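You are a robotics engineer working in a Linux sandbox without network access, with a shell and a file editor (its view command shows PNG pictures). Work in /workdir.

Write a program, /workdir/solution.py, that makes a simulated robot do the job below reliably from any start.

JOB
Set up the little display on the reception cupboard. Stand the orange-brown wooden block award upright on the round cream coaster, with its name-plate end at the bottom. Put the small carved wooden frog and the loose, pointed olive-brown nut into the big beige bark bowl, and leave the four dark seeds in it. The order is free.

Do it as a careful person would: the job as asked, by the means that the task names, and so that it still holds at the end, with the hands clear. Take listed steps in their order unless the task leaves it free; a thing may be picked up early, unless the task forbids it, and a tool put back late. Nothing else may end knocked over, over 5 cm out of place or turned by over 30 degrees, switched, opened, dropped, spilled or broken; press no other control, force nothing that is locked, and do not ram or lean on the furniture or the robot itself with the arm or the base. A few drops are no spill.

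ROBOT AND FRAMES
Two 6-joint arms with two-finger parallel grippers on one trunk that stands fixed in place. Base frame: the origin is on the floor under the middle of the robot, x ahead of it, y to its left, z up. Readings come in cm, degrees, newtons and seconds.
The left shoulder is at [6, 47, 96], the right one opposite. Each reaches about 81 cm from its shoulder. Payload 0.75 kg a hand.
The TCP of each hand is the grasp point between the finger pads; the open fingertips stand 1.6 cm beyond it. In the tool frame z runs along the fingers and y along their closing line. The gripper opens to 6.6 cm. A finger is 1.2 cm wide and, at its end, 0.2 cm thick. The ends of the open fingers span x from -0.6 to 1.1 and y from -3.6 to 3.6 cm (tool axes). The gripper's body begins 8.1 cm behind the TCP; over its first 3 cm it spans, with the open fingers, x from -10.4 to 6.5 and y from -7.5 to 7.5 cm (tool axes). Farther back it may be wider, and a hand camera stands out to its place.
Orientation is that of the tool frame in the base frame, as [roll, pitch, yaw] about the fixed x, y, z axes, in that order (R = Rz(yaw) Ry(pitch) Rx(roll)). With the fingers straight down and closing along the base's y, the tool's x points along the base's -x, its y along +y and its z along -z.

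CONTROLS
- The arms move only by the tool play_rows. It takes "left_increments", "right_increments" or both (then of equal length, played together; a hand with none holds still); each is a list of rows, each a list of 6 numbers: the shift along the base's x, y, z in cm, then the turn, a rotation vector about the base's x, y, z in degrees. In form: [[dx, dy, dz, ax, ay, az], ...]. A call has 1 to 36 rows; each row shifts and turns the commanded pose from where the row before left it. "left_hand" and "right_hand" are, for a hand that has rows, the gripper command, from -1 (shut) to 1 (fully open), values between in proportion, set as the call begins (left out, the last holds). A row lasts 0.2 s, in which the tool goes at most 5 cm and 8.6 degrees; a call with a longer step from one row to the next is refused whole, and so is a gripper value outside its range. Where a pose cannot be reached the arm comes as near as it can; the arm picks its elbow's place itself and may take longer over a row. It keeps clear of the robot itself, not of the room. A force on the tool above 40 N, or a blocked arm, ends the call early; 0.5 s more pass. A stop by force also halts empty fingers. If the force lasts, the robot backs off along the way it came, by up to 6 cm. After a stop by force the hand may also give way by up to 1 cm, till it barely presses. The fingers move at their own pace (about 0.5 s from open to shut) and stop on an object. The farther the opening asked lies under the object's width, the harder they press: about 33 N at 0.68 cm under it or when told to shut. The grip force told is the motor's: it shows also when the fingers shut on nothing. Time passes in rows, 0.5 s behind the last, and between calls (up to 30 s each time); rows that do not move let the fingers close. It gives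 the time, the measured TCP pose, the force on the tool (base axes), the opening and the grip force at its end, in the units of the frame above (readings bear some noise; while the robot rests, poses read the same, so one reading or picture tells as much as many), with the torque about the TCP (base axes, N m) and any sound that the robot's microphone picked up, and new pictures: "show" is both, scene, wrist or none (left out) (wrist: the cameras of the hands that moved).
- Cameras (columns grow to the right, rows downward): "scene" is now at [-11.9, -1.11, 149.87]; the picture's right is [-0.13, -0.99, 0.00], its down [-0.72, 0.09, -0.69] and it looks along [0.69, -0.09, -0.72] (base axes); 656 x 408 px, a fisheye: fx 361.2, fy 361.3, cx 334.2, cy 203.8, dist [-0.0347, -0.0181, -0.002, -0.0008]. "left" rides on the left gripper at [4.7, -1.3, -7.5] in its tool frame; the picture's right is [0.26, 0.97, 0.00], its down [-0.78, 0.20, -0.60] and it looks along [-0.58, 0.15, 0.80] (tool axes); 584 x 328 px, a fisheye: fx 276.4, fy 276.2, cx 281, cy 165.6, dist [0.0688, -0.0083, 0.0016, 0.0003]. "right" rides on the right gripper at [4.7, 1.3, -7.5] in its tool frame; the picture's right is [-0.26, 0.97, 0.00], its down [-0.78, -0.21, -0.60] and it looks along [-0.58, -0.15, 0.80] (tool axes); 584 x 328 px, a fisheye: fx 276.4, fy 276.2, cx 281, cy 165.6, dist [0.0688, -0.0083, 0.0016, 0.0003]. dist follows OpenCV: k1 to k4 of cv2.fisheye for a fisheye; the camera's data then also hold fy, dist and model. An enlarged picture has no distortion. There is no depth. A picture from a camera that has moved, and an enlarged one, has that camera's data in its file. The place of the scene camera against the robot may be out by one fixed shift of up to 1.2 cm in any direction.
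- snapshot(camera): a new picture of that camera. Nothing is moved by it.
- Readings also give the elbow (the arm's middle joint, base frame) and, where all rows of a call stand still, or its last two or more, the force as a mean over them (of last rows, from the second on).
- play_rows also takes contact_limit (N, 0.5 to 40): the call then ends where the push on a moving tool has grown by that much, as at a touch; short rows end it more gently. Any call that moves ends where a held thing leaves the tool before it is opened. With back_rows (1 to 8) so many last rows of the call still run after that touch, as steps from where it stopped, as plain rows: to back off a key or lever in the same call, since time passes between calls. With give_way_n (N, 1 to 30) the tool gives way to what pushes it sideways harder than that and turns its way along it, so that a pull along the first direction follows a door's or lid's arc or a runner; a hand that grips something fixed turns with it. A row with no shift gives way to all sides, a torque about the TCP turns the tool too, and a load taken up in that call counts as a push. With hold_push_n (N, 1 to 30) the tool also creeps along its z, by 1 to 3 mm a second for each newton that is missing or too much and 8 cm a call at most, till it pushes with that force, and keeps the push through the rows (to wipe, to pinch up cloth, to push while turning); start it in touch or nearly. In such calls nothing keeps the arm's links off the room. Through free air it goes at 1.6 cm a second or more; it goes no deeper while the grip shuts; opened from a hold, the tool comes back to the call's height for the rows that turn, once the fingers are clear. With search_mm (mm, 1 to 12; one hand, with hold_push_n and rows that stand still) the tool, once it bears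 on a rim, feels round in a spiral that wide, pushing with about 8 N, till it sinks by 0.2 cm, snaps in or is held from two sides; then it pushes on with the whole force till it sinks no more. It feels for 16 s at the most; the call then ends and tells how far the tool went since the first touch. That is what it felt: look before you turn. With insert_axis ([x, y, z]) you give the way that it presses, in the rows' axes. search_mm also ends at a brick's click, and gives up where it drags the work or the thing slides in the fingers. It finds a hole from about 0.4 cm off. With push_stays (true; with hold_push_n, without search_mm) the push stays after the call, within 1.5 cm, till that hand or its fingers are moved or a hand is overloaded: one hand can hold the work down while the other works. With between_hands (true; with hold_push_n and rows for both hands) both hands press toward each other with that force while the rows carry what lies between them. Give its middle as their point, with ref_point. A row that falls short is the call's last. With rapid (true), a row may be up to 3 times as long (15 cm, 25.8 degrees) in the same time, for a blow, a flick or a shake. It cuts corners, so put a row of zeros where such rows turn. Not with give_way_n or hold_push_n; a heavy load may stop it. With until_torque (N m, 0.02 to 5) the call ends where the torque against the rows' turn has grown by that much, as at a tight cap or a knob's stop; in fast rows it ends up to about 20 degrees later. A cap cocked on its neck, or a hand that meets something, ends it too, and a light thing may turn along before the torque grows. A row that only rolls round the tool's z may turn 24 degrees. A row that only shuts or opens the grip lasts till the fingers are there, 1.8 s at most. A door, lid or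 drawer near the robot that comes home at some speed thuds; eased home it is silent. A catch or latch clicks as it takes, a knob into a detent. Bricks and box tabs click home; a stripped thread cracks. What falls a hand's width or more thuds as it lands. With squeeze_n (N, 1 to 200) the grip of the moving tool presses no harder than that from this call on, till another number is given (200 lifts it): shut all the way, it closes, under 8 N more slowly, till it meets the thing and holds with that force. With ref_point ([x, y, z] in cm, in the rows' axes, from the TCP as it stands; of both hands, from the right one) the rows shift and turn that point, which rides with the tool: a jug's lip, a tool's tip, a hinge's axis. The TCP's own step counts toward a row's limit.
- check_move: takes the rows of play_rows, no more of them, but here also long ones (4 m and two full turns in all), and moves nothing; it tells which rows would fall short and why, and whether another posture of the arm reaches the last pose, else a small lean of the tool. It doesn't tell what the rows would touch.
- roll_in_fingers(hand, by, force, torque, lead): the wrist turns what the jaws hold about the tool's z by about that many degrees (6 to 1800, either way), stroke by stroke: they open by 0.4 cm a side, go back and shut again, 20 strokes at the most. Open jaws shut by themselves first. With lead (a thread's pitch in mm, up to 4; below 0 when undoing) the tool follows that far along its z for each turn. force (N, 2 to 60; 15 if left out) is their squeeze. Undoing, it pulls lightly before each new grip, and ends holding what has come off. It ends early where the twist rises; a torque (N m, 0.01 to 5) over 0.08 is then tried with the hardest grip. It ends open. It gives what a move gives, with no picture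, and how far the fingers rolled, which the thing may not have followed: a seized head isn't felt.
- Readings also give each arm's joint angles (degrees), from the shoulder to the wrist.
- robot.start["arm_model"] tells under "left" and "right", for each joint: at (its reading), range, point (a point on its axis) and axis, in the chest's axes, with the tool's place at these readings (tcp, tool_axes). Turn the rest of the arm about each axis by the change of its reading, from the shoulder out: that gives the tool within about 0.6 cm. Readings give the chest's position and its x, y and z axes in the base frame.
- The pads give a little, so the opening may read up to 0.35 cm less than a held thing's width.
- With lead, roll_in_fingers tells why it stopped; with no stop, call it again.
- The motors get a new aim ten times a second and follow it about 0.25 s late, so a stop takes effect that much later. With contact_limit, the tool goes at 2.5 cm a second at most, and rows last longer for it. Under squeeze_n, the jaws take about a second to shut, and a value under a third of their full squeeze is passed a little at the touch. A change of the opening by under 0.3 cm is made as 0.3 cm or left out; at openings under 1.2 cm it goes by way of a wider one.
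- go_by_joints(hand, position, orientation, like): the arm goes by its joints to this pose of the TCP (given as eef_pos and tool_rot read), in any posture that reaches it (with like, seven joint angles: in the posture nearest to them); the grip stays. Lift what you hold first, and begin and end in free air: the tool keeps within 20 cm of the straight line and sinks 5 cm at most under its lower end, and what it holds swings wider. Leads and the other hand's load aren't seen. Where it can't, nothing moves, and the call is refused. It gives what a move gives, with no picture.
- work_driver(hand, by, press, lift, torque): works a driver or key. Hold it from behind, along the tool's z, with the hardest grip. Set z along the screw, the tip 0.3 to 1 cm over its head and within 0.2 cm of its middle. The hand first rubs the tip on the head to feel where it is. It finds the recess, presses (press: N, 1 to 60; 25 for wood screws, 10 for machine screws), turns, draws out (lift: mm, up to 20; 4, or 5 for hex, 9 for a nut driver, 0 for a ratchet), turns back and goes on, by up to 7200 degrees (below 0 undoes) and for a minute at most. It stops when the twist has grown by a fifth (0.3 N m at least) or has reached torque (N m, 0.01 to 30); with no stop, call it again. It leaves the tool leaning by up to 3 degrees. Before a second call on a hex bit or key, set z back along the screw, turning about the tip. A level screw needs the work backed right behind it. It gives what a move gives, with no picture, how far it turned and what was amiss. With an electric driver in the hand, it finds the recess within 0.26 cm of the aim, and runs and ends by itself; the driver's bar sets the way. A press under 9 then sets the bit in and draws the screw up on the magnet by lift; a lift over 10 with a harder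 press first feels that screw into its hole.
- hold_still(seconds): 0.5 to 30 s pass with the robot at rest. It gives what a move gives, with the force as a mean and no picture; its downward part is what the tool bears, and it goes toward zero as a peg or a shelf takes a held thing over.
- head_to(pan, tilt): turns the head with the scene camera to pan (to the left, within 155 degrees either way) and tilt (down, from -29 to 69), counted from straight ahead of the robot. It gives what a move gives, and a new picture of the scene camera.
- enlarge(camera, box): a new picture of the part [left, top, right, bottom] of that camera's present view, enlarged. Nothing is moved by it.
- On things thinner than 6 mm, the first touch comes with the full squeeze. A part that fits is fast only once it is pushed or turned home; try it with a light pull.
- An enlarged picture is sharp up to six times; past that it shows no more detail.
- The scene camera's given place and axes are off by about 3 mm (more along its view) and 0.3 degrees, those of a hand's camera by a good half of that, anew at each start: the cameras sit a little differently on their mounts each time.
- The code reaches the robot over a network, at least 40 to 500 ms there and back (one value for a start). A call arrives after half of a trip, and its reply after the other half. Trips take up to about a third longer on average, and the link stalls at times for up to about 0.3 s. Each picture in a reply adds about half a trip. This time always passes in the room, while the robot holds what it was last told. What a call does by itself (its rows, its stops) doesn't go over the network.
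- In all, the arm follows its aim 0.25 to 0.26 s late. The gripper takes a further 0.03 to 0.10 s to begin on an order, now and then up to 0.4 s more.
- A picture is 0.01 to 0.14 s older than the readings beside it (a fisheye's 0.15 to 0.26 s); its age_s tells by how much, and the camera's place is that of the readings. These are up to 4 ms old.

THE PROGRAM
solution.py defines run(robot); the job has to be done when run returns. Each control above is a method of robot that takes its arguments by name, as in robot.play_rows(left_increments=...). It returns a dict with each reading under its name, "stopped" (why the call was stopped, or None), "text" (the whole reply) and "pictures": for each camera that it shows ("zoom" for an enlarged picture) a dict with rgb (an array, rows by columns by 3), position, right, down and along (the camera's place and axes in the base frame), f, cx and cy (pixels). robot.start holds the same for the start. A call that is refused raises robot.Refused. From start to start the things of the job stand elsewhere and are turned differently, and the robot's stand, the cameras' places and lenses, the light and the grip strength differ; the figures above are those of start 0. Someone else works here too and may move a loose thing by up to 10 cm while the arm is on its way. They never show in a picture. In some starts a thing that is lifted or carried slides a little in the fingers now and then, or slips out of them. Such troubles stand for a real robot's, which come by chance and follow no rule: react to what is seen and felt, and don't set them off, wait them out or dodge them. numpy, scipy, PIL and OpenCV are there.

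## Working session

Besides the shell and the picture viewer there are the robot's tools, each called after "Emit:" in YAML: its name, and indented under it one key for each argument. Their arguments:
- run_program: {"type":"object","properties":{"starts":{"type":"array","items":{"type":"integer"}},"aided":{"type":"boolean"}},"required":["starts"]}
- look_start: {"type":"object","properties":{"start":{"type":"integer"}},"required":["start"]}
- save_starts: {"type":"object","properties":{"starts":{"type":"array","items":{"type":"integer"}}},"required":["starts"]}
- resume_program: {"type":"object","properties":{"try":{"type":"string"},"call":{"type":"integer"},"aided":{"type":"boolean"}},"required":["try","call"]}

Start 0 reads:
clock: 0.0
left_eef_pos: [31.3, 16.72, 107.85]
left_tool_rot: [179.5, -0.4, 180.0]
left_contact_force: [-0.1, -1.2, 0.6]
left_wrist_torque: [0.02, 0.04, -0.05]
left_gripper_width: 6.6
left_finger_force: 0.0
left_joint angles: [50.2, 7.5, 0.0, 77.0, 0.0, 96.1, 50.1]
left_elbow: [12.31, 39.49, 125.0]
right_eef_pos: [33.42, -11.68, 99.41]
right_tool_rot: [-179.5, -0.4, -180.0]
right_contact_force: [0.9, 0.2, 0.8]
right_wrist_torque: [-0.06, -0.03, 0.04]
right_gripper_width: 6.6
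right_finger_force: 0.0
right_joint angles: [52.2, 18.4, 0.0, 77.7, 0.0, 84.6, 52.1]
right_elbow: [15.31, -34.98, 122.61]
chest position: [-0.02, 0.01, 96.0]
chest axes: [[1.0, 0.0, 0.0], [0.0, 1.0, 0.0], [0.0, 0.0, 1.0]]
head pan, tilt: [-7.2, 46.2]
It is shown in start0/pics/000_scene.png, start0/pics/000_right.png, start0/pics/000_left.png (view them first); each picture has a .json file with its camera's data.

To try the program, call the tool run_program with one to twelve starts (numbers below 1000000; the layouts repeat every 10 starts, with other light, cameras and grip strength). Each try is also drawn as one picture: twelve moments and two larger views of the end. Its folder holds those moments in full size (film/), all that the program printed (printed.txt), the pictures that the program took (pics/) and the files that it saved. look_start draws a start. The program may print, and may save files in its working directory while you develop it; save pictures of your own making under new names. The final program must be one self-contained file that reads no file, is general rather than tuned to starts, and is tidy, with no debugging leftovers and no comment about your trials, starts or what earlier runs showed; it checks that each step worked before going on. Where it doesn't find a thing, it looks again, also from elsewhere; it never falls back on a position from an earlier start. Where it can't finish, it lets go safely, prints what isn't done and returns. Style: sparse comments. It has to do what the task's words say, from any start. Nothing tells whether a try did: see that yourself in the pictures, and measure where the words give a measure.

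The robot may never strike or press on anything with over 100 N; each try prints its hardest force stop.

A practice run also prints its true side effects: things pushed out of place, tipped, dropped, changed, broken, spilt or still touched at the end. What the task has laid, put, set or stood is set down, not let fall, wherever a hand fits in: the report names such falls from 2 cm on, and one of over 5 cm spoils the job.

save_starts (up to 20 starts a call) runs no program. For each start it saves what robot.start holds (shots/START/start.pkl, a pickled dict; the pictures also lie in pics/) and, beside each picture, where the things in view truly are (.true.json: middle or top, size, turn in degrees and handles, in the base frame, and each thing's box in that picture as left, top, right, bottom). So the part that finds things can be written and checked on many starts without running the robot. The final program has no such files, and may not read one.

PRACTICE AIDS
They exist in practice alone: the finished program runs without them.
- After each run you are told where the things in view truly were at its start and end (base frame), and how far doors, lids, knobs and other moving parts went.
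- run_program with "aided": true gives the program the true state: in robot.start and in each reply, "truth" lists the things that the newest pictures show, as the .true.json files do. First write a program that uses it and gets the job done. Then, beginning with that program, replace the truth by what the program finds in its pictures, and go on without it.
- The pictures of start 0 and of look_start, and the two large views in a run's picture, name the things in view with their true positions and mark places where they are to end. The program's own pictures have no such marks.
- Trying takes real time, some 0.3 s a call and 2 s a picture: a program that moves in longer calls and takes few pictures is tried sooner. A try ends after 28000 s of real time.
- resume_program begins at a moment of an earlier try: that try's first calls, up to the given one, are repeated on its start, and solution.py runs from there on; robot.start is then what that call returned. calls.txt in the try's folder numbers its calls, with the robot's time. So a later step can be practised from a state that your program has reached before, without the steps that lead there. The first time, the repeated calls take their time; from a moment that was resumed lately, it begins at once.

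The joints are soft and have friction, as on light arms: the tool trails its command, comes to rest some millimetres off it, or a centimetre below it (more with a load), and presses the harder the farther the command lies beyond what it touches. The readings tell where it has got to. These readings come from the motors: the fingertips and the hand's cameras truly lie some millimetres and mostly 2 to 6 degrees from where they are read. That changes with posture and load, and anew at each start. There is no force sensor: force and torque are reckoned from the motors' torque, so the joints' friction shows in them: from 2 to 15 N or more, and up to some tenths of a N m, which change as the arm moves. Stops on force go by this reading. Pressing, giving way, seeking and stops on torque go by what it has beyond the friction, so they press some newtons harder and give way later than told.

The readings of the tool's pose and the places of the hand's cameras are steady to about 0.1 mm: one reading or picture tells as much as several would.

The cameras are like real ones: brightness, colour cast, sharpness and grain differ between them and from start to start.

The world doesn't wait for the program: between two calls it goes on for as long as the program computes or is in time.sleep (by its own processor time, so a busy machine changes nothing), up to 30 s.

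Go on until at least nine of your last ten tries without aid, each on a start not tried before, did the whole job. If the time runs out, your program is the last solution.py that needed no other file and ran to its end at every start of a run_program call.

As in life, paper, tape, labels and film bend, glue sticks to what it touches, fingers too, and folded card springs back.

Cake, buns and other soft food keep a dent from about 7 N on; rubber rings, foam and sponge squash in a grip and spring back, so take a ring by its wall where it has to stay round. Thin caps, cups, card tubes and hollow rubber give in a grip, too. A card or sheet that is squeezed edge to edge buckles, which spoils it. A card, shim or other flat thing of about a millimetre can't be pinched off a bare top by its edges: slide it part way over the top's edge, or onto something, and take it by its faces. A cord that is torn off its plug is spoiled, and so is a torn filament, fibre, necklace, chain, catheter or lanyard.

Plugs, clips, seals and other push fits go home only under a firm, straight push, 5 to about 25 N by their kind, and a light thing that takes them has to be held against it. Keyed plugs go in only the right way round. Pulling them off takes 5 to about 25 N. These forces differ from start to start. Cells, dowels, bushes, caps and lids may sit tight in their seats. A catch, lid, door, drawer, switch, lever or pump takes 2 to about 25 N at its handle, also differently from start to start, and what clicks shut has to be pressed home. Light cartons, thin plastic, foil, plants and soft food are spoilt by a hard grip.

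```bash
cd /workdir; ls -laR . | head -50; cat start0/pics/*.json; nproc; free -g; python3 -c "import cv2, scipy, numpy; print(cv2.__version__, scipy.__version__, numpy.__version__)"; pip list 2>/dev/null
```

```text
.:
total 16
drwxr-xr-x  4 agent agent 4096 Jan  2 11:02 .
drwxr-xr-x 22 root  root  4096 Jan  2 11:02 ..
drwxr-xr-x  2 agent agent 4096 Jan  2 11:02 pics
drwxr-xr-x  3 agent agent 4096 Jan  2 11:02 start0

./pics:
total 8
drwxr-xr-x 2 agent agent 4096 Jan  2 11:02 .
drwxr-xr-x 4 agent agent 4096 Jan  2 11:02 ..

./start0:
total 12
drwxr-xr-x 3 agent agent 4096 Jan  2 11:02 .
drwxr-xr-x 4 agent agent 4096 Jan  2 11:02 ..
drwxr-xr-x 2 agent agent 4096 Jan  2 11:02 pics

./start0/pics:
total 944
drwxr-xr-x 2 agent agent   4096 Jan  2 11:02 .
drwxr-xr-x 3 agent agent   4096 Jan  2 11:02 ..
-rw-r--r-- 1 agent agent    269 Jan  1  1970 000_left.json
-rw-r--r-- 1 agent agent 249441 Jan  1  1970 000_left.png
-rw-r--r-- 1 agent agent    272 Jan  1  1970 000_right.json
-rw-r--r-- 1 agent agent 273339 Jan  1  1970 000_right.png
-rw-r--r-- 1 agent agent    274 Jan  1  1970 000_scene.json
-rw-r--r-- 1 agent agent 421189 Jan  1  1970 000_scene.png
{"position": [26.6, 15.39, 115.43], "right": [-0.2559, 0.9667, 0.011], "down": [0.7789, 0.1995, 0.5945], "along": [0.5725, 0.1607, -0.804], "f": 276.4, "cx": 281.0, "cy": 165.6, "fy": 276.2, "dist": [0.0688, -0.0083, 0.0016, 0.0003], "model": "fisheye", "age_s": 0.194}{"position": [28.66, -10.46, 107.05], "right": [0.256, 0.9666, -0.01], "down": [0.7794, -0.2002, 0.5936], "along": [0.5718, -0.1597, -0.8047], "f": 276.4, "cx": 281.0, "cy": 165.6, "fy": 276.2, "dist": [0.0688, -0.0083, 0.0016, 0.0003], "model": "fisheye", "age_s": 0.239}{"position": [-11.9, -1.11, 149.87], "right": [-0.1253, -0.9921, 0.0], "down": [-0.7161, 0.0905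, -0.6921], "along": [0.6867, -0.0867, -0.7218], "f": 361.2, "cx": 334.2, "cy": 203.8, "fy": 361.3, "dist": [-0.0347, -0.0181, -0.002, -0.0008], "model": "fisheye", "age_s": 0.26}2
               total        used        free      shared  buff/cache   available
Mem:               3           0           3           0           0           3
Swap:              0           0           0
4.12.0 1.16.1 2.3.5
```

View /workdir/start0/pics/000_scene.png

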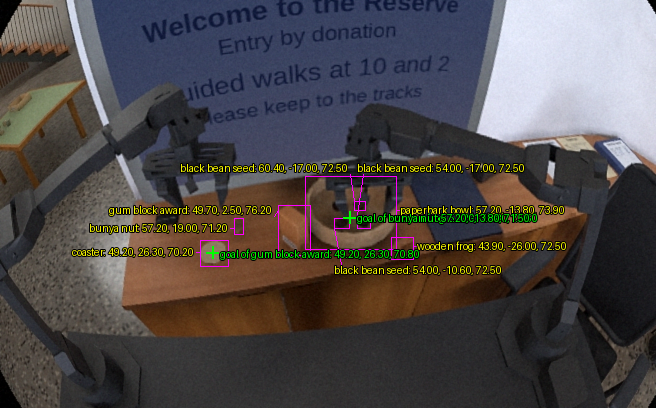

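View /workdir/start0/pics/000_right.png

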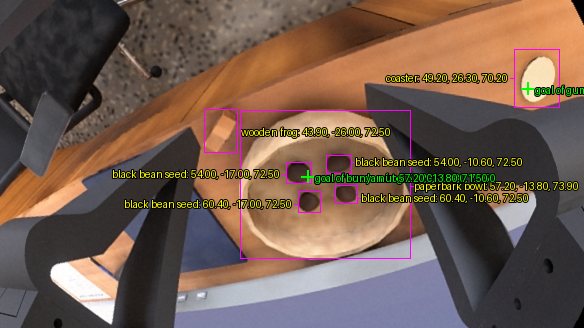

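View /workdir/start0/pics/000_left.png

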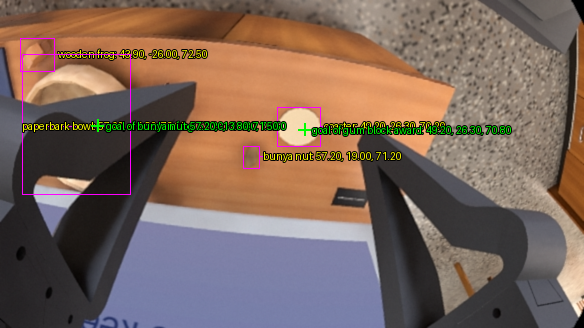

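Emit:
save_starts:
  starts: [0,1,2,3,4,5,6,7,8,9,10,11,12,13,14,15,16,17,18,19]

```text
shots/0: start.pkl, pics/000_scene.true.json, pics/000_right.true.json, pics/000_left.true.json
shots/1: start.pkl, pics/000_scene.true.json, pics/000_right.true.json, pics/000_left.true.json
shots/2: start.pkl, pics/000_scene.true.json, pics/000_right.true.json, pics/000_left.true.json
shots/3: start.pkl, pics/000_scene.true.json, pics/000_right.true.json, pics/000_left.true.json
shots/4: start.pkl, pics/000_scene.true.json, pics/000_right.true.json, pics/000_left.true.json
shots/5: start.pkl, pics/000_scene.true.json, pics/000_right.true.json, pics/000_left.true.json
shots/6: start.pkl, pics/000_scene.true.json, pics/000_right.true.json, pics/000_left.true.json
shots/7: start.pkl, pics/000_scene.true.json, pics/000_right.true.json, pics/000_left.true.json
shots/8: start.pkl, pics/000_scene.true.json, pics/000_right.true.json, pics/000_left.true.json
shots/9: start.pkl, pics/000_scene.true.json, pics/000_right.true.json, pics/000_left.true.json
shots/10: start.pkl, pics/000_scene.true.json, pics/000_right.true.json, pics/000_left.true.json
shots/11: start.pkl, pics/000_scene.true.json, pics/000_right.true.json, pics/000_left.true.json
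shots/12: start.pkl, pics/000_scene.true.json, pics/000_right.true.json, pics/000_left.true.json
shots/13: start.pkl, pics/000_scene.true.json, pics/000_right.true.json, pics/000_left.true.json
shots/14: start.pkl, pics/000_scene.true.json, pics/000_right.true.json, pics/000_left.true.json
shots/15: start.pkl, pics/000_scene.true.json, pics/000_right.true.json, pics/000_left.true.json
shots/16: start.pkl, pics/000_scene.true.json, pics/000_right.true.json, pics/000_left.true.json
shots/17: start.pkl, pics/000_scene.true.json, pics/000_right.true.json, pics/000_left.true.json
shots/18: start.pkl, pics/000_scene.true.json, pics/000_right.true.json, pics/000_left.true.json
shots/19: start.pkl, pics/000_scene.true.json, pics/000_right.true.json, pics/000_left.true.json
```

Emit:
look_start:
  start: 1

```text
clock: 0.0
left_eef_pos: [32.33, 14.56, 103.34]
left_tool_rot: [179.3, -0.5, 180.0]
left_contact_force: [-0.2, -1.0, -0.5]
left_wrist_torque: [-0.03, -0.01, -0.01]
left_gripper_width: 6.59
left_finger_force: 0.1
left_joint angles: [51.0, 12.0, 0.0, 79.5, 0.0, 89.4, 51.0]
left_elbow: [13.58, 37.59, 124.07]
right_eef_pos: [38.74, -15.72, 98.36]
right_tool_rot: [-179.4, -0.6, -179.9]
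right_contact_force: [0.3, 0.5, -0.6]
right_wrist_torque: [-0.07, 0.03, -0.02]
right_gripper_width: 6.59
right_finger_force: 0.1
right_joint angles: [43.7, 19.9, 0.0, 77.4, 0.0, 83.6, 43.6]
right_elbow: [17.4, -36.1, 122.21]
chest position: [-0.0, -0.0, 96.0]
chest axes: [[1.0, 0.0, 0.0], [0.0, 1.0, 0.0], [0.0, 0.0, 1.0]]
head pan, tilt: [-2.2, 61.4]
pictures: runs/002_start1/pics/000_scene.png, runs/002_start1/pics/000_right.png, runs/002_start1/pics/000_left.png
```

```bash
cd /workdir; ls shots/0 shots/0/pics; cat shots/0/pics/000_scene.true.json; echo; python3 -c "
import pickle
d=pickle.load(open('shots/0/start.pkl','rb'))
for k,v in d.items():
    if k=='pictures':
        for c,p in v.items(): print(c,{a:(b if a!='rgb' else b.shape) for a,b in p.items()})
    else: print(k,repr(v))
"
```

```text
shots/0:
pics
start.pkl

shots/0/pics:
000_left.json
000_left.png
000_left.true.json
000_right.json
000_right.png
000_right.true.json
000_scene.json
000_scene.png
000_scene.true.json
{"time_s": 0.0, "things": [{"name": "gum block award", "centre": [49.7, 2.5, 76.2], "size": [7.5, 4.0, 12.5], "yaw": -140.0, "tilt": 0, "foot_top_z": [70.0, 82.5], "box": [278, 205, 310, 255]}, {"name": "coaster", "centre": [49.2, 26.3, 70.2], "size": [8.0, 8.0, 0.5], "yaw": -100.0, "tilt": 0, "foot_top_z": [70.0, 70.5], "box": [200, 240, 228, 266]}, {"name": "wooden frog", "centre": [43.9, -26.0, 72.5], "size": [7.7, 2.4, 5.0], "yaw": 128.0, "tilt": 0, "foot_top_z": [70.0, 75.0], "box": [391, 237, 413, 259]}, {"name": "paperbark bowl", "centre": [57.2, -13.8, 73.9], "size": [26.4, 25.7, 7.8], "yaw": -135.0, "tilt": 0, "foot_top_z": [70.0, 77.8], "box": [305, 176, 396, 249]}, {"name": "bunya nut", "centre": [57.2, 19.0, 71.2], "size": [2.8, 5.1, 2.4], "yaw": -95.0, "tilt": 0, "foot_top_z": [70.0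, 72.4], "box": [234, 218, 243, 234]}, {"name": "black bean seed", "centre": [54.0, -10.6, 72.5], "size": [3.8, 3.4, 2.6], "yaw": 75.0, "tilt": 0, "foot_top_z": [71.2, 73.8], "box": [334, 218, 349, 228]}, {"name": "black bean seed", "centre": [54.0, -17.0, 72.5], "size": [3.8, 3.4, 2.6], "yaw": -135.0, "tilt": 0, "foot_top_z": [71.2, 73.8], "box": [357, 215, 370, 228]}, {"name": "black bean seed", "centre": [60.4, -10.6, 72.5], "size": [3.8, 3.4, 2.6], "yaw": 5.0, "tilt": 0, "foot_top_z": [71.2, 73.8]}, {"name": "black bean seed", "centre": [60.4, -17.0, 72.5], "size": [3.8, 3.4, 2.6], "yaw": -65.0, "tilt": 0, "foot_top_z": [71.2, 73.8], "box": [354, 201, 365, 210]}]}
stopped None
text 'clock: 0.0\nleft_eef_pos: [31.3, 16.72, 107.85]\nleft_tool_rot: [179.5, -0.4, 180.0]\nleft_contact_force: [-0.1, -1.2, 0.6]\nleft_wrist_torque: [0.02, 0.04, -0.05]\nleft_gripper_width: 6.6\nleft_finger_force: 0.0\nleft_joint angles: [50.2, 7.5, 0.0, 77.0, 0.0, 96.1, 50.1]\nleft_elbow: [12.31, 39.49, 125.0]\nright_eef_pos: [33.42, -11.68, 99.41]\nright_tool_rot: [-179.5, -0.4, -180.0]\nright_contact_force: [0.9, 0.2, 0.8]\nright_wrist_torque: [-0.06, -0.03, 0.04]\nright_gripper_width: 6.6\nright_finger_force: 0.0\nright_joint angles: [52.2, 18.4, 0.0, 77.7, 0.0, 84.6, 52.1]\nright_elbow: [15.31, -34.98, 122.61]\nchest position: [-0.02, 0.01, 96.0]\nchest axes: [[1.0, 0.0, 0.0], [0.0, 1.0, 0.0], [0.0, 0.0, 1.0]]\nhead pan, tilt: [-7.2, 46.2]'
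clock 0.0
left_eef_pos [31.3, 16.72, 107.85]
left_tool_rot [179.5, -0.4, 180.0]
left_contact_force [-0.1, -1.2, 0.6]
left_wrist_torque [0.02, 0.04, -0.05]
left_gripper_width 6.6
left_finger_force 0.0
left_joint angles [50.2, 7.5, 0.0, 77.0, 0.0, 96.1, 50.1]
left_elbow [12.31, 39.49, 125.0]
right_eef_pos [33.42, -11.68, 99.41]
right_tool_rot [-179.5, -0.4, -180.0]
right_contact_force [0.9, 0.2, 0.8]
right_wrist_torque [-0.06, -0.03, 0.04]
right_gripper_width 6.6
right_finger_force 0.0
right_joint angles [52.2, 18.4, 0.0, 77.7, 0.0, 84.6, 52.1]
right_elbow [15.31, -34.98, 122.61]
chest position [-0.02, 0.01, 96.0]
chest axes [[1.0, 0.0, 0.0], [0.0, 1.0, 0.0], [0.0, 0.0, 1.0]]
head pan, tilt [-7.2, 46.2]
scene {'position': array([-11.9 ,  -1.11, 149.87]), 'right': array([-0.1253, -0.9921,  0.    ]), 'down': array([-0.7161,  0.0905, -0.6921]), 'along': array([ 0.6867, -0.0867, -0.7218]), 'f': 361.2, 'cx': 334.2, 'cy': 203.8, 'fy': 361.3, 'dist': array([-0.0347, -0.0181, -0.002 , -0.0008]), 'model': 'fisheye', 'age_s': 0.26, 'rgb': (408, 656, 3)}
right {'position': array([ 28.66, -10.46, 107.05]), 'right': array([ 0.256 ,  0.9666, -0.01  ]), 'down': array([ 0.7794, -0.2002,  0.5936]), 'along': array([ 0.5718, -0.1597, -0.8047]), 'f': 276.4, 'cx': 281.0, 'cy': 165.6, 'fy': 276.2, 'dist': array([ 0.0688, -0.0083,  0.0016,  0.0003]), 'model': 'fisheye', 'age_s': 0.239, 'rgb': (328, 584, 3)}
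left {'position': array([ 26.6 ,  15.39, 115.43]), 'right': array([-0.2559,  0.9667,  0.011 ]), 'down': array([0.7789, 0.1995, 0.5945]), 'along': array([ 0.5725,  0.1607, -0.804 ]), 'f': 276.4, 'cx': 281.0, 'cy': 165.6, 'fy': 276.2, 'dist': array([ 0.0688, -0.0083,  0.0016,  0.0003]), 'model': 'fisheye', 'age_s': 0.194, 'rgb': (328, 584, 3)}
arm_model {'left': {'at': [50.15, 7.51, 0.0, 77.02, -0.04, 96.14, 50.09], 'range': [[-175.0, 175.0], [-104.0, 70.0], [0.0, 0.0], [2.0, 178.0], [-175.0, 175.0], [-105.0, 126.0], [-175.0, 175.0]], 'point': [[6.0, 47.0, -4.81], [6.0, 47.0, 0.0], [6.0, 47.0, 0.0], [12.3, 39.46, 28.96], [25.05, 24.17, 30.87], [31.43, 16.53, 31.82], [31.36, 16.63, 21.35]], 'axis': [[0.0, 0.0, -1.0], [0.7677, 0.6408, 0.0], [0.0, 0.0, 0.0], [0.7677, 0.6408, 0.0], [-0.6378, 0.7642, -0.0953], [0.7677, 0.6408, 0.0007], [0.007, -0.0094, 0.9999]], 'slides': [False, False, False, False, False, False, False], 'tcp': [31.3, 16.72, 11.85], 'tool_axes': [[-1.0, 0.0002, 0.0062], [0.0003, 1.0, 0.0094], [-0.0062, 0.0094, -0.9999]]}, 'right': {'at': [52.17, 18.43, 0.0, 77.69, 0.04, 84.6, 52.12], 'range': [[-175.0, 175.0], [-104.0, 70.0], [0.0, 0.0], [2.0, 178.0], [-175.0, 175.0], [-105.0, 126.0], [-175.0, 175.0]], 'point': [[6.0, -47.0, -4.8], [6.0, -47.0, 0.0], [6.0, -47.0, 0.0], [15.28, -35.05, 26.58], [27.48, -19.34, 24.45], [33.58, -11.49, 23.38], [33.49, -11.59, 12.91]], 'axis': [[0.0, 0.0, 1.0], [-0.7898, 0.6134, 0.0], [0.0, 0.0, 0.0], [-0.7898, 0.6134, 0.0], [0.6099, 0.7853, -0.1066], [-0.7898, 0.6134, 0.0007], [-0.0082, -0.0094, -0.9999]], 'slides': [False, False, False, False, False, False, False], 'tcp': [33.42, -11.68, 3.41], 'tool_axes': [[-1.0, 0.0, 0.0074], [0.0, 1.0, -0.0094], [-0.0074, -0.0094, -0.9999]]}}
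```

```bash
cd /workdir; python3 -c "
import json,pickle
for s in range(20):
    d=pickle.load(open(f'shots/{s}/start.pkl','rb'))
    print('---',s,d['left_eef_pos'],d['right_eef_pos'],[v for k,v in d.items() if 'head' in k], d['pictures']['scene']['position'])
    seen={}
    for c in ['scene','left','right']:
        t=json.load(open(f'shots/{s}/pics/000_{c}.true.json'))
        for o in (t if isinstance(t,list) else t.get('things',[])):
            o=dict(o); o.pop('box',None); seen[json.dumps(o)]=1
    if s<11:
      for k in sorted(seen):
        if 'seed' not in k: print(k)
"
```

```text
--- 0 [31.3, 16.72, 107.85] [33.42, -11.68, 99.41] [[-7.2, 46.2]] [-11.9   -1.11 149.87]
{"name": "bunya nut", "centre": [57.2, 19.0, 71.2], "size": [2.8, 5.1, 2.4], "yaw": -95.0, "tilt": 0, "foot_top_z": [70.0, 72.4]}
{"name": "coaster", "centre": [49.2, 26.3, 70.2], "size": [8.0, 8.0, 0.5], "yaw": -100.0, "tilt": 0, "foot_top_z": [70.0, 70.5]}
{"name": "gum block award", "centre": [49.7, 2.5, 76.2], "size": [7.5, 4.0, 12.5], "yaw": -140.0, "tilt": 0, "foot_top_z": [70.0, 82.5]}
{"name": "paperbark bowl", "centre": [57.2, -13.8, 73.9], "size": [26.4, 25.7, 7.8], "yaw": -135.0, "tilt": 0, "foot_top_z": [70.0, 77.8]}
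{"name": "wooden frog", "centre": [43.9, -26.0, 72.5], "size": [7.7, 2.4, 5.0], "yaw": 128.0, "tilt": 0, "foot_top_z": [70.0, 75.0]}
--- 1 [32.33, 14.56, 103.34] [38.74, -15.72, 98.36] [[-2.2, 61.4]] [-13.63  -0.27 147.74]
{"name": "bunya nut", "centre": [44.0, 29.5, 71.2], "size": [2.8, 5.1, 2.4], "yaw": 107.0, "tilt": 0, "foot_top_z": [70.0, 72.4]}
{"name": "coaster", "centre": [38.5, 20.4, 70.2], "size": [8.0, 8.0, 0.5], "yaw": -169.0, "tilt": 0, "foot_top_z": [70.0, 70.5]}
{"name": "gum block award", "centre": [42.1, -0.8, 76.2], "size": [7.5, 4.0, 12.5], "yaw": -147.0, "tilt": 0, "foot_top_z": [70.0, 82.5]}
{"name": "paperbark bowl", "centre": [53.6, -17.3, 73.9], "size": [26.4, 25.7, 7.8], "yaw": -135.0, "tilt": 0, "foot_top_z": [70.0, 77.8]}
{"name": "wooden frog", "centre": [44.4, -34.9, 72.5], "size": [7.7, 2.4, 5.0], "yaw": -135.0, "tilt": 0, "foot_top_z": [70.0, 75.0]}
--- 2 [33.24, 12.04, 104.38] [38.74, -15.62, 98.39] [[-11.0, 60.3]] [-13.61  -1.38 147.88]
{"name": "bunya nut", "centre": [55.7, 22.4, 71.2], "size": [2.8, 5.1, 2.4], "yaw": 50.0, "tilt": 0, "foot_top_z": [70.0, 72.4]}
{"name": "coaster", "centre": [44.1, 26.7, 70.2], "size": [8.0, 8.0, 0.5], "yaw": -21.0, "tilt": 0, "foot_top_z": [70.0, 70.5]}
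{"name": "gum block award", "centre": [42.9, 4.0, 76.2], "size": [7.5, 4.0, 12.5], "yaw": 2.0, "tilt": 0, "foot_top_z": [70.0, 82.5]}
{"name": "paperbark bowl", "centre": [53.6, -17.3, 73.9], "size": [26.4, 25.7, 7.8], "yaw": -135.0, "tilt": 0, "foot_top_z": [70.0, 77.8]}
{"name": "wooden frog", "centre": [44.4, -34.9, 72.5], "size": [7.7, 2.4, 5.0], "yaw": -135.0, "tilt": 0, "foot_top_z": [70.0, 75.0]}
--- 3 [27.26, 9.95, 106.21] [32.36, -14.37, 105.61] [[17.0, 44.3]] [-12.05   2.64 150.16]
{"name": "bunya nut", "centre": [48.9, 11.3, 71.2], "size": [2.8, 5.1, 2.4], "yaw": -77.0, "tilt": 0, "foot_top_z": [70.0, 72.4]}
{"name": "coaster", "centre": [45.9, 26.7, 70.2], "size": [8.0, 8.0, 0.5], "yaw": -127.0, "tilt": 0, "foot_top_z": [70.0, 70.5]}
{"name": "gum block award", "centre": [42.5, -2.2, 76.2], "size": [7.5, 4.0, 12.5], "yaw": 29.0, "tilt": 0, "foot_top_z": [70.0, 82.5]}
{"name": "paperbark bowl", "centre": [53.6, -17.3, 73.9], "size": [26.4, 25.7, 7.8], "yaw": -135.0, "tilt": 0, "foot_top_z": [70.0, 77.8]}
{"name": "wooden frog", "centre": [41.7, -31.3, 72.5], "size": [7.7, 2.4, 5.0], "yaw": -94.0, "tilt": 0, "foot_top_z": [70.0, 75.0]}
--- 4 [33.19, 12.43, 102.93] [36.87, -19.66, 98.58] [[-1.0, 51.1]] [-12.35  -0.15 149.14]
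{"name": "bunya nut", "centre": [49.9, 14.2, 71.2], "size": [2.8, 5.1, 2.4], "yaw": -57.0, "tilt": 0, "foot_top_z": [70.0, 72.4]}
{"name": "coaster", "centre": [43.2, 23.1, 70.2], "size": [8.0, 8.0, 0.5], "yaw": -65.0, "tilt": 0, "foot_top_z": [70.0, 70.5]}
{"name": "gum block award", "centre": [43.1, -0.8, 76.2], "size": [7.5, 4.0, 12.5], "yaw": 93.0, "tilt": 0, "foot_top_z": [70.0, 82.5]}
{"name": "paperbark bowl", "centre": [53.6, -17.3, 73.9], "size": [26.4, 25.7, 7.8], "yaw": -135.0, "tilt": 0, "foot_top_z": [70.0, 77.8]}
{"name": "screen standby key", "centre": [66.6, -44.4, 81.8], "handles": [[66.3, -44.5, 81.8]], "moves": "slides", "axis": [0.99, 0.11, 0.0], "now": -0.0, "shut_open": [0.0, 0.3]}
{"name": "wooden frog", "centre": [44.4, -34.9, 72.5], "size": [7.7, 2.4, 5.0], "yaw": -135.0, "tilt": 0, "foot_top_z": [70.0, 75.0]}
--- 5 [34.3, 8.91, 103.01] [32.17, -14.79, 104.8] [[-24.5, 35.4]] [-11.81  -4.05 151.62]
{"name": "bunya nut", "centre": [53.6, 6.8, 71.2], "size": [2.8, 5.1, 2.4], "yaw": -100.0, "tilt": 0, "foot_top_z": [70.0, 72.4]}
{"name": "coaster", "centre": [47.5, 23.5, 70.2], "size": [8.0, 8.0, 0.5], "yaw": -159.0, "tilt": 0, "foot_top_z": [70.0, 70.5]}
{"name": "gum block award", "centre": [46.3, 3.2, 76.2], "size": [7.5, 4.0, 12.5], "yaw": 117.0, "tilt": 0, "foot_top_z": [70.0, 82.5]}
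{"name": "paperbark bowl", "centre": [57.2, -20.9, 73.9], "size": [26.4, 25.7, 7.8], "yaw": -135.0, "tilt": 0, "foot_top_z": [70.0, 77.8]}
{"name": "wooden frog", "centre": [44.0, -30.1, 72.5], "size": [7.7, 2.4, 5.0], "yaw": -44.0, "tilt": 0, "foot_top_z": [70.0, 75.0]}
--- 6 [26.63, 11.5, 106.47] [30.64, -17.82, 108.09] [[13.0, 45.0]] [-11.95   2.02 150.06]
{"name": "bunya nut", "centre": [51.5, 9.2, 71.2], "size": [2.8, 5.1, 2.4], "yaw": 21.0, "tilt": 0, "foot_top_z": [70.0, 72.4]}
{"name": "coaster", "centre": [40.0, 21.2, 70.2], "size": [8.0, 8.0, 0.5], "yaw": -132.0, "tilt": 0, "foot_top_z": [70.0, 70.5]}
{"name": "gum block award", "centre": [37.8, 2.3, 76.2], "size": [7.5, 4.0, 12.5], "yaw": 52.0, "tilt": 0, "foot_top_z": [70.0, 82.5]}
{"name": "paperbark bowl", "centre": [53.6, -17.3, 73.9], "size": [26.4, 25.7, 7.8], "yaw": -135.0, "tilt": 0, "foot_top_z": [70.0, 77.8]}
{"name": "wooden frog", "centre": [44.4, -34.9, 72.5], "size": [7.7, 2.4, 5.0], "yaw": -135.0, "tilt": 0, "foot_top_z": [70.0, 75.0]}
--- 7 [34.14, 9.5, 99.79] [36.9, -19.68, 103.51] [[-22.4, 48.1]] [-12.69  -3.31 149.57]
{"name": "bunya nut", "centre": [55.6, 7.0, 71.2], "size": [2.8, 5.1, 2.4], "yaw": 11.0, "tilt": 0, "foot_top_z": [70.0, 72.4]}
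{"name": "coaster", "centre": [39.5, 13.9, 70.2], "size": [8.0, 8.0, 0.5], "yaw": -52.0, "tilt": 0, "foot_top_z": [70.0, 70.5]}
{"name": "gum block award", "centre": [44.2, 6.2, 76.2], "size": [7.5, 4.0, 12.5], "yaw": 65.0, "tilt": 0, "foot_top_z": [70.0, 82.5]}
{"name": "paperbark bowl", "centre": [53.6, -17.3, 73.9], "size": [26.4, 25.7, 7.8], "yaw": -135.0, "tilt": 0, "foot_top_z": [70.0, 77.8]}
{"name": "wooden frog", "centre": [41.6, -33.3, 72.5], "size": [7.7, 2.4, 5.0], "yaw": 36.0, "tilt": 0, "foot_top_z": [70.0, 75.0]}
--- 8 [33.65, 11.1, 101.86] [30.62, -17.83, 106.61] [[-27.8, 60.1]] [-14.28  -3.38 147.91]
{"name": "bunya nut", "centre": [58.0, 9.9, 71.2], "size": [2.8, 5.1, 2.4], "yaw": -70.0, "tilt": 0, "foot_top_z": [70.0, 72.4]}
{"name": "coaster", "centre": [45.5, 19.9, 70.2], "size": [8.0, 8.0, 0.5], "yaw": -93.0, "tilt": 0, "foot_top_z": [70.0, 70.5]}
{"name": "gum block award", "centre": [47.9, 5.1, 76.2], "size": [7.5, 4.0, 12.5], "yaw": 55.0, "tilt": 0, "foot_top_z": [70.0, 82.5]}
{"name": "paperbark bowl", "centre": [57.2, -20.9, 73.9], "size": [26.4, 25.7, 7.8], "yaw": -135.0, "tilt": 0, "foot_top_z": [70.0, 77.8]}
{"name": "wooden frog", "centre": [47.9, -38.5, 72.5], "size": [7.7, 2.4, 5.0], "yaw": -135.0, "tilt": 0, "foot_top_z": [70.0, 75.0]}
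--- 9 [26.41, 12.07, 106.87] [39.57, -13.53, 96.23] [[-5.9, 32.7]] [-10.82  -1.02 152.09]
{"name": "bunya nut", "centre": [60.8, 11.8, 71.2], "size": [2.8, 5.1, 2.4], "yaw": 27.0, "tilt": 0, "foot_top_z": [70.0, 72.4]}
{"name": "coaster", "centre": [44.8, 28.9, 70.2], "size": [8.0, 8.0, 0.5], "yaw": 13.0, "tilt": 0, "foot_top_z": [70.0, 70.5]}
{"name": "gum block award", "centre": [48.7, 8.0, 76.2], "size": [7.5, 4.0, 12.5], "yaw": -7.0, "tilt": 0, "foot_top_z": [70.0, 82.5]}
{"name": "paperbark bowl", "centre": [60.7, -17.3, 73.9], "size": [26.4, 25.7, 7.8], "yaw": -135.0, "tilt": 0, "foot_top_z": [70.0, 77.8]}
{"name": "wooden frog", "centre": [51.5, -34.9, 72.5], "size": [7.7, 2.4, 5.0], "yaw": -135.0, "tilt": 0, "foot_top_z": [70.0, 75.0]}
--- 10 [32.45, 14.21, 104.53] [32.76, -13.36, 99.26] [[-11.6, 62.5]] [-13.92  -1.4  147.6 ]
{"name": "bunya nut", "centre": [57.2, 19.0, 71.2], "size": [2.8, 5.1, 2.4], "yaw": -95.0, "tilt": 0, "foot_top_z": [70.0, 72.4]}
{"name": "coaster", "centre": [49.2, 26.3, 70.2], "size": [8.0, 8.0, 0.5], "yaw": -100.0, "tilt": 0, "foot_top_z": [70.0, 70.5]}
{"name": "gum block award", "centre": [49.7, 2.5, 76.2], "size": [7.5, 4.0, 12.5], "yaw": -140.0, "tilt": 0, "foot_top_z": [70.0, 82.5]}
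{"name": "paperbark bowl", "centre": [57.2, -13.8, 73.9], "size": [26.4, 25.7, 7.8], "yaw": -135.0, "tilt": 0, "foot_top_z": [70.0, 77.8]}
{"name": "wooden frog", "centre": [43.9, -26.0, 72.5], "size": [7.7, 2.4, 5.0], "yaw": 128.0, "tilt": 0, "foot_top_z": [70.0, 75.0]}
--- 11 [26.38, 12.11, 109.17] [33.1, -12.55, 101.35] [[11.1, 61.1]] [-13.71   1.37 147.78]
--- 12 [33.02, 12.6, 99.3] [32.8, -13.23, 100.13] [[17.9, 38.3]] [-11.61   2.94 151.14]
--- 13 [28.12, 7.23, 106.06] [31.26, -16.64, 105.9] [[20.5, 68.8]] [-15.05   2.11 146.9 ]
--- 14 [34.27, 8.94, 101.59] [36.85, -19.73, 99.13] [[11.5, 55.7]] [-13.04   1.56 148.49]
--- 15 [33.21, 12.25, 98.73] [32.9, -13.11, 104.23] [[10.5, 59.0]] [-13.43   1.35 148.04]
--- 16 [27.77, 8.51, 107.97] [26.31, -12.28, 108.56] [[-6.3, 68.8]] [-14.71  -0.67 146.9 ]
--- 17 [32.56, 14.0, 100.34] [35.14, -22.67, 99.4] [[-25.3, 31.6]] [-11.66  -4.28 152.29]
--- 18 [32.84, 13.38, 98.67] [30.6, -17.86, 107.46] [[-25.6, 38.0]] [-12.07  -4.15 151.19]
--- 19 [27.45, 9.36, 106.98] [27.25, -10.01, 105.9] [[-19.3, 59.3]] [-13.76  -2.43 148.  ]
```

```bash
cd /workdir; mkdir -p tmp; cat > mont.py <<'E'
import sys,cv2,numpy as np
def mont(files,cols,scale=1.0,out='tmp/m.png',label=True):
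    ims=[]
    for f in files:
        im=cv2.imread(f) if isinstance(f,str) else f
        im=cv2.resize(im,None,fx=scale,fy=scale,interpolation=cv2.INTER_CUBIC if scale>1 else cv2.INTER_AREA)
        if label and isinstance(f,str): cv2.putText(im,f[-40:],(3,12),0,0.4,(0,255,255),1)
        ims.append(im)
    h=max(i.shape[0] for i in ims); w=max(i.shape[1] for i in ims)
    rows=(len(ims)+cols-1)//cols
    M=np.zeros((rows*h,cols*w,3),np.uint8)
    for k,i in enumerate(ims):
        M[k//cols*h:k//cols*h+i.shape[0],k%cols*w:k%cols*w+i.shape[1]]=i
    cv2.imwrite(out,M)
if __name__=='__main__':
    mont(sys.argv[4:],int(sys.argv[2]),float(sys.argv[3]),sys.argv[1])
E
python3 mont.py tmp/a.png 3 1 shots/{0,1,2,3,4,5,6,7,8}/pics/000_scene.png; python3 mont.py tmp/b.png 3 1 shots/{0,1,2,3,4,5}/pics/000_{left,right}.png
```

```text
(no output)
```

View /workdir/tmp/a.png

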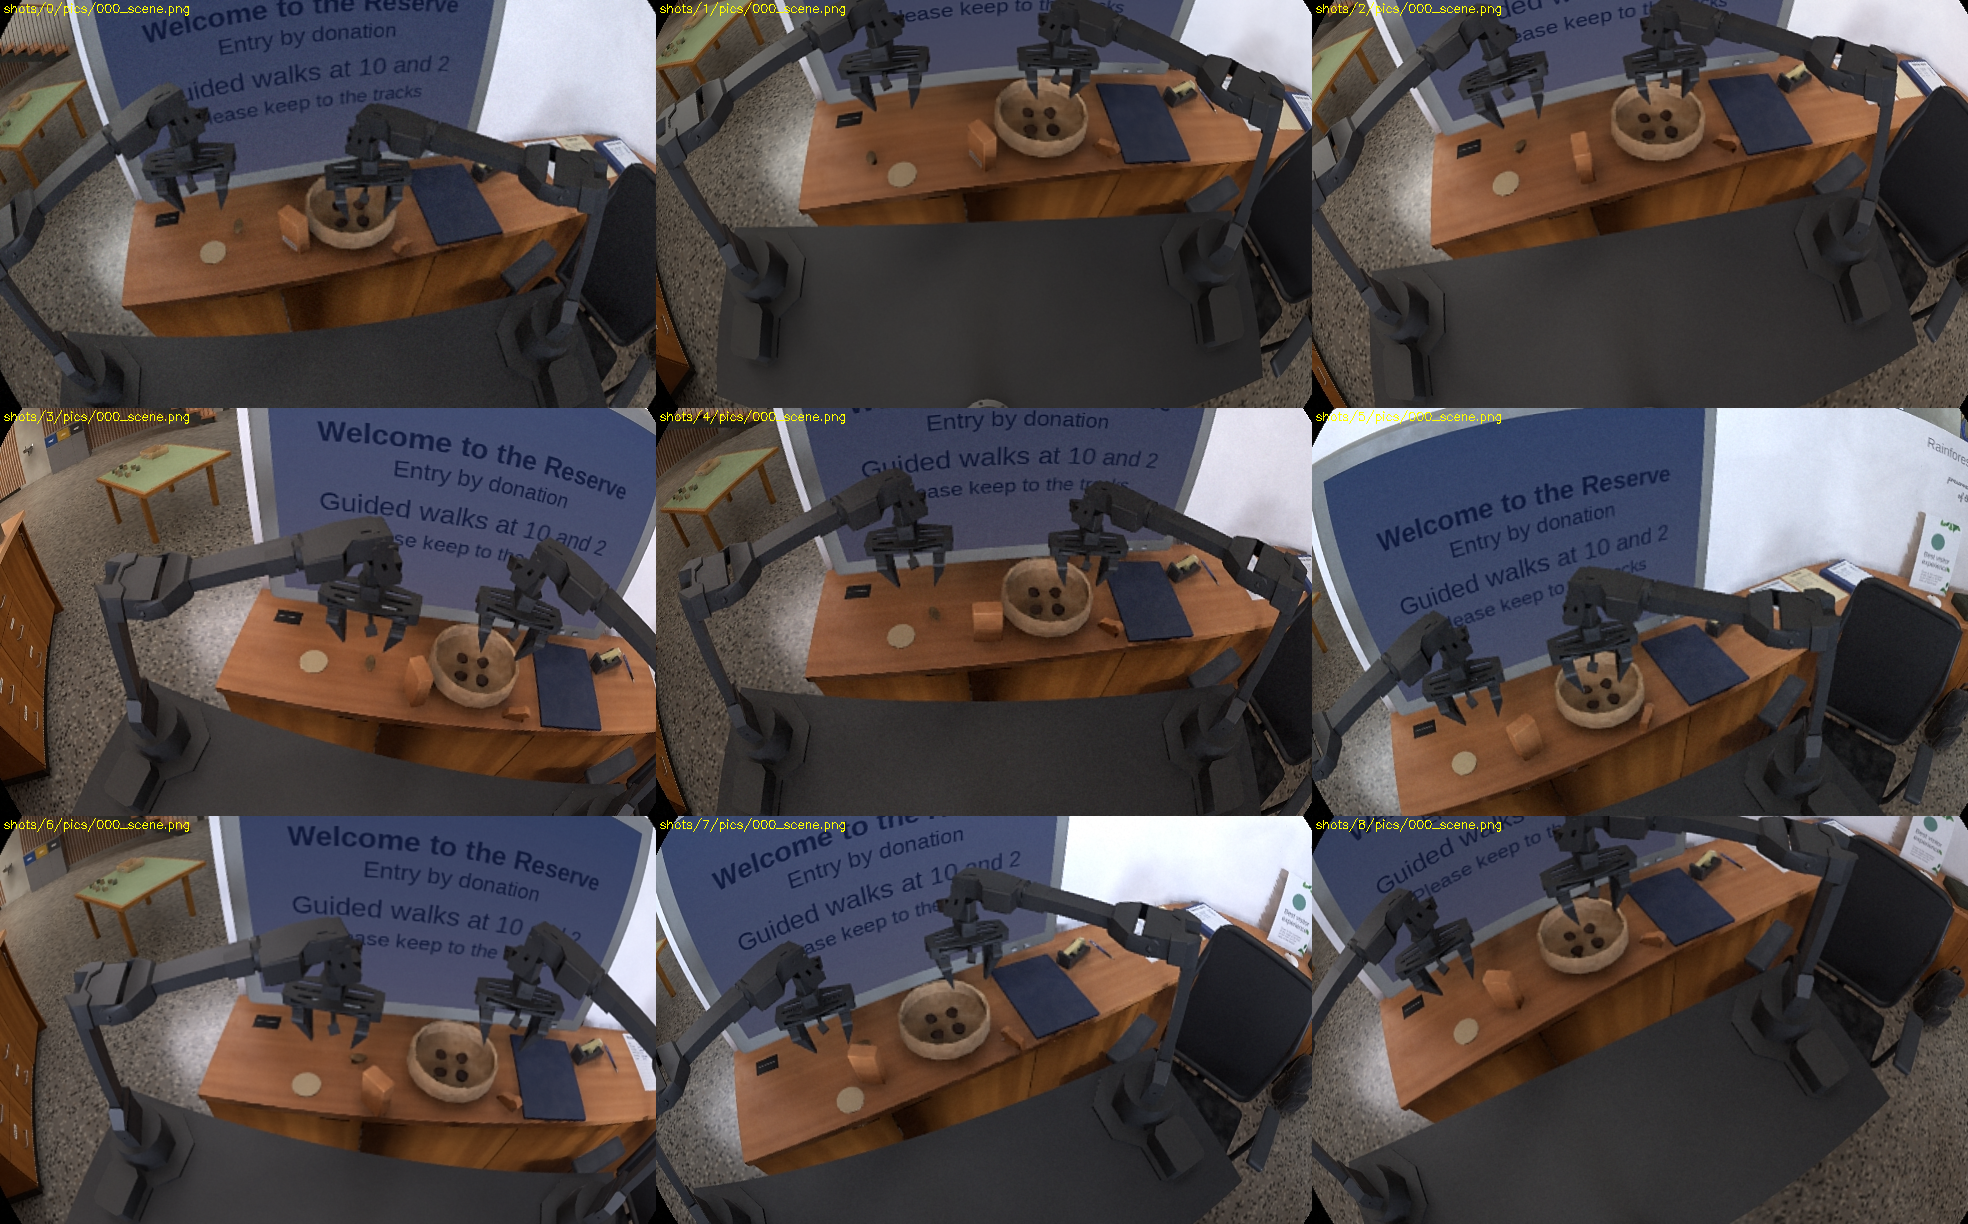

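View /workdir/tmp/b.png

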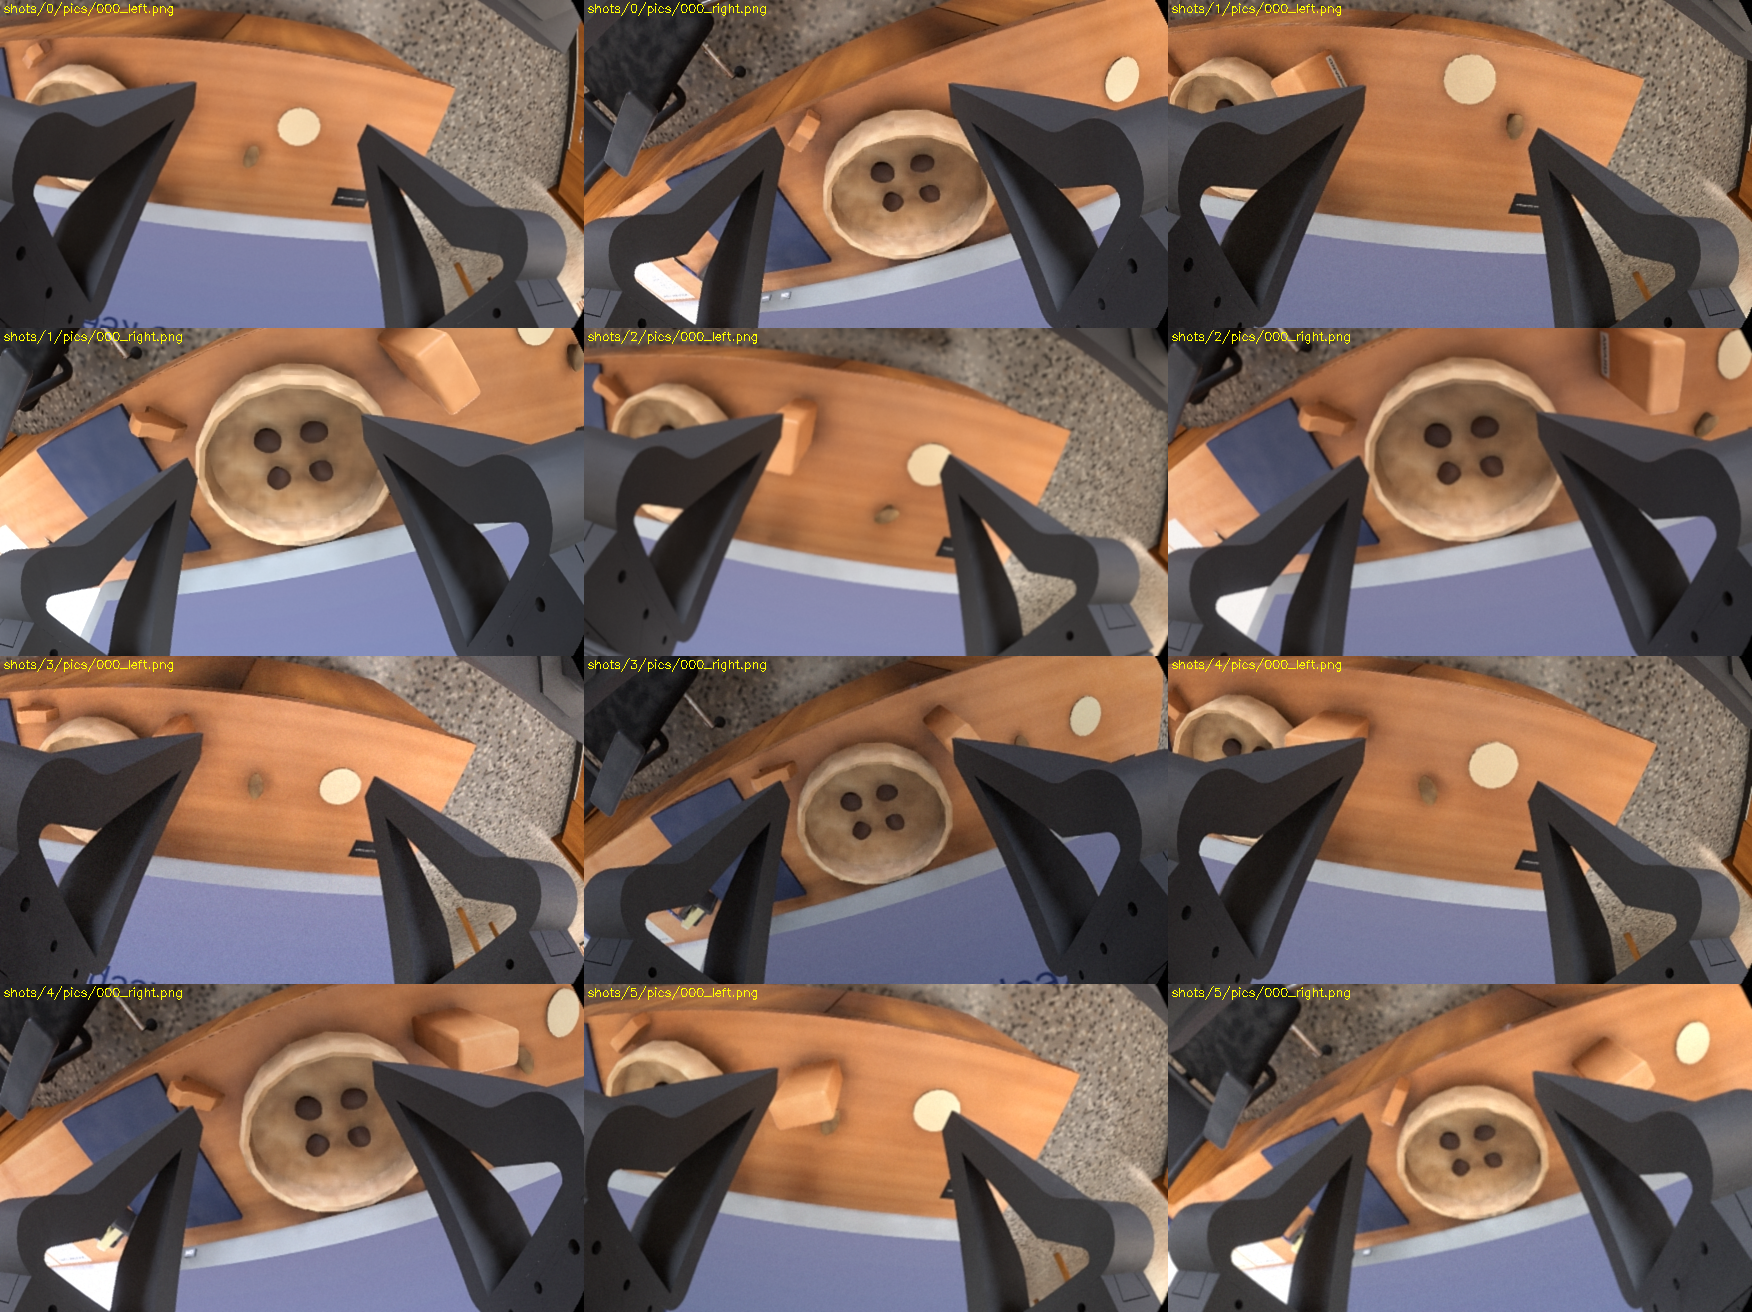

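```bash
cd /workdir; cat > solution.py <<'E'
import numpy as np, pickle, cv2
def proj(c,P):
    d=np.asarray(P,float)-c['position']
    x,y,z=d@c['right'],d@c['down'],d@c['along']
    r=np.hypot(x,y); th=np.arctan2(r,z); k=c['dist']
    td=th*(1+k[0]*th**2+k[1]*th**4+k[2]*th**6+k[3]*th**8)
    return np.array([c['cx']+c['f']*td*x/r,c['cy']+c['fy']*td*y/r])
def run(robot):
    s=robot.start
    print(s.keys())
    L=(np.array([30,45,110])-s['left_eef_pos'])/12
    R=(np.array([30,-50,110])-s['right_eef_pos'])/12
    r=robot.play_rows(left_increments=[list(L)+[0,0,0]]*12,right_increments=[list(R)+[0,0,0]]*12)
    print(r['text']); print(r.keys())
    r=robot.head_to(pan=0,tilt=52)
    print(r['text']); print(r['truth'])
    c=r['pictures']['scene']
    T=r['truth']
    T=T['things'] if isinstance(T,dict) else T
    for t in T:
        if t['name'] in('gum block award','wooden frog','bunya nut','paperbark bowl'):
            u,v=proj(c,t['centre'])
            w=55 if 'bowl' not in t['name'] else 90
            z=robot.enlarge(camera='scene',box=[int(u-w),int(v-w*0.62),int(u+w),int(v+w*0.62)])
            p=z['pictures']['zoom']
            print(z['text'],{k:(v if k!='rgb' else v.shape) for k,v in p.items()})
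    z=robot.enlarge(camera='scene',box=[180,100,480,300])
    p=z['pictures']['zoom']
    print(z['text'],{k:(v if k!='rgb' else v.shape) for k,v in p.items()})
    z=robot.enlarge(camera='scene',box=[280,150,380,250])
    p=z['pictures']['zoom']
    print(z['text'],{k:(v if k!='rgb' else v.shape) for k,v in p.items()})
    z=robot.check_move(left_increments=[[30,-33,-38,0,0,0]])
    print(z)
E
```

```text
(no output)
```

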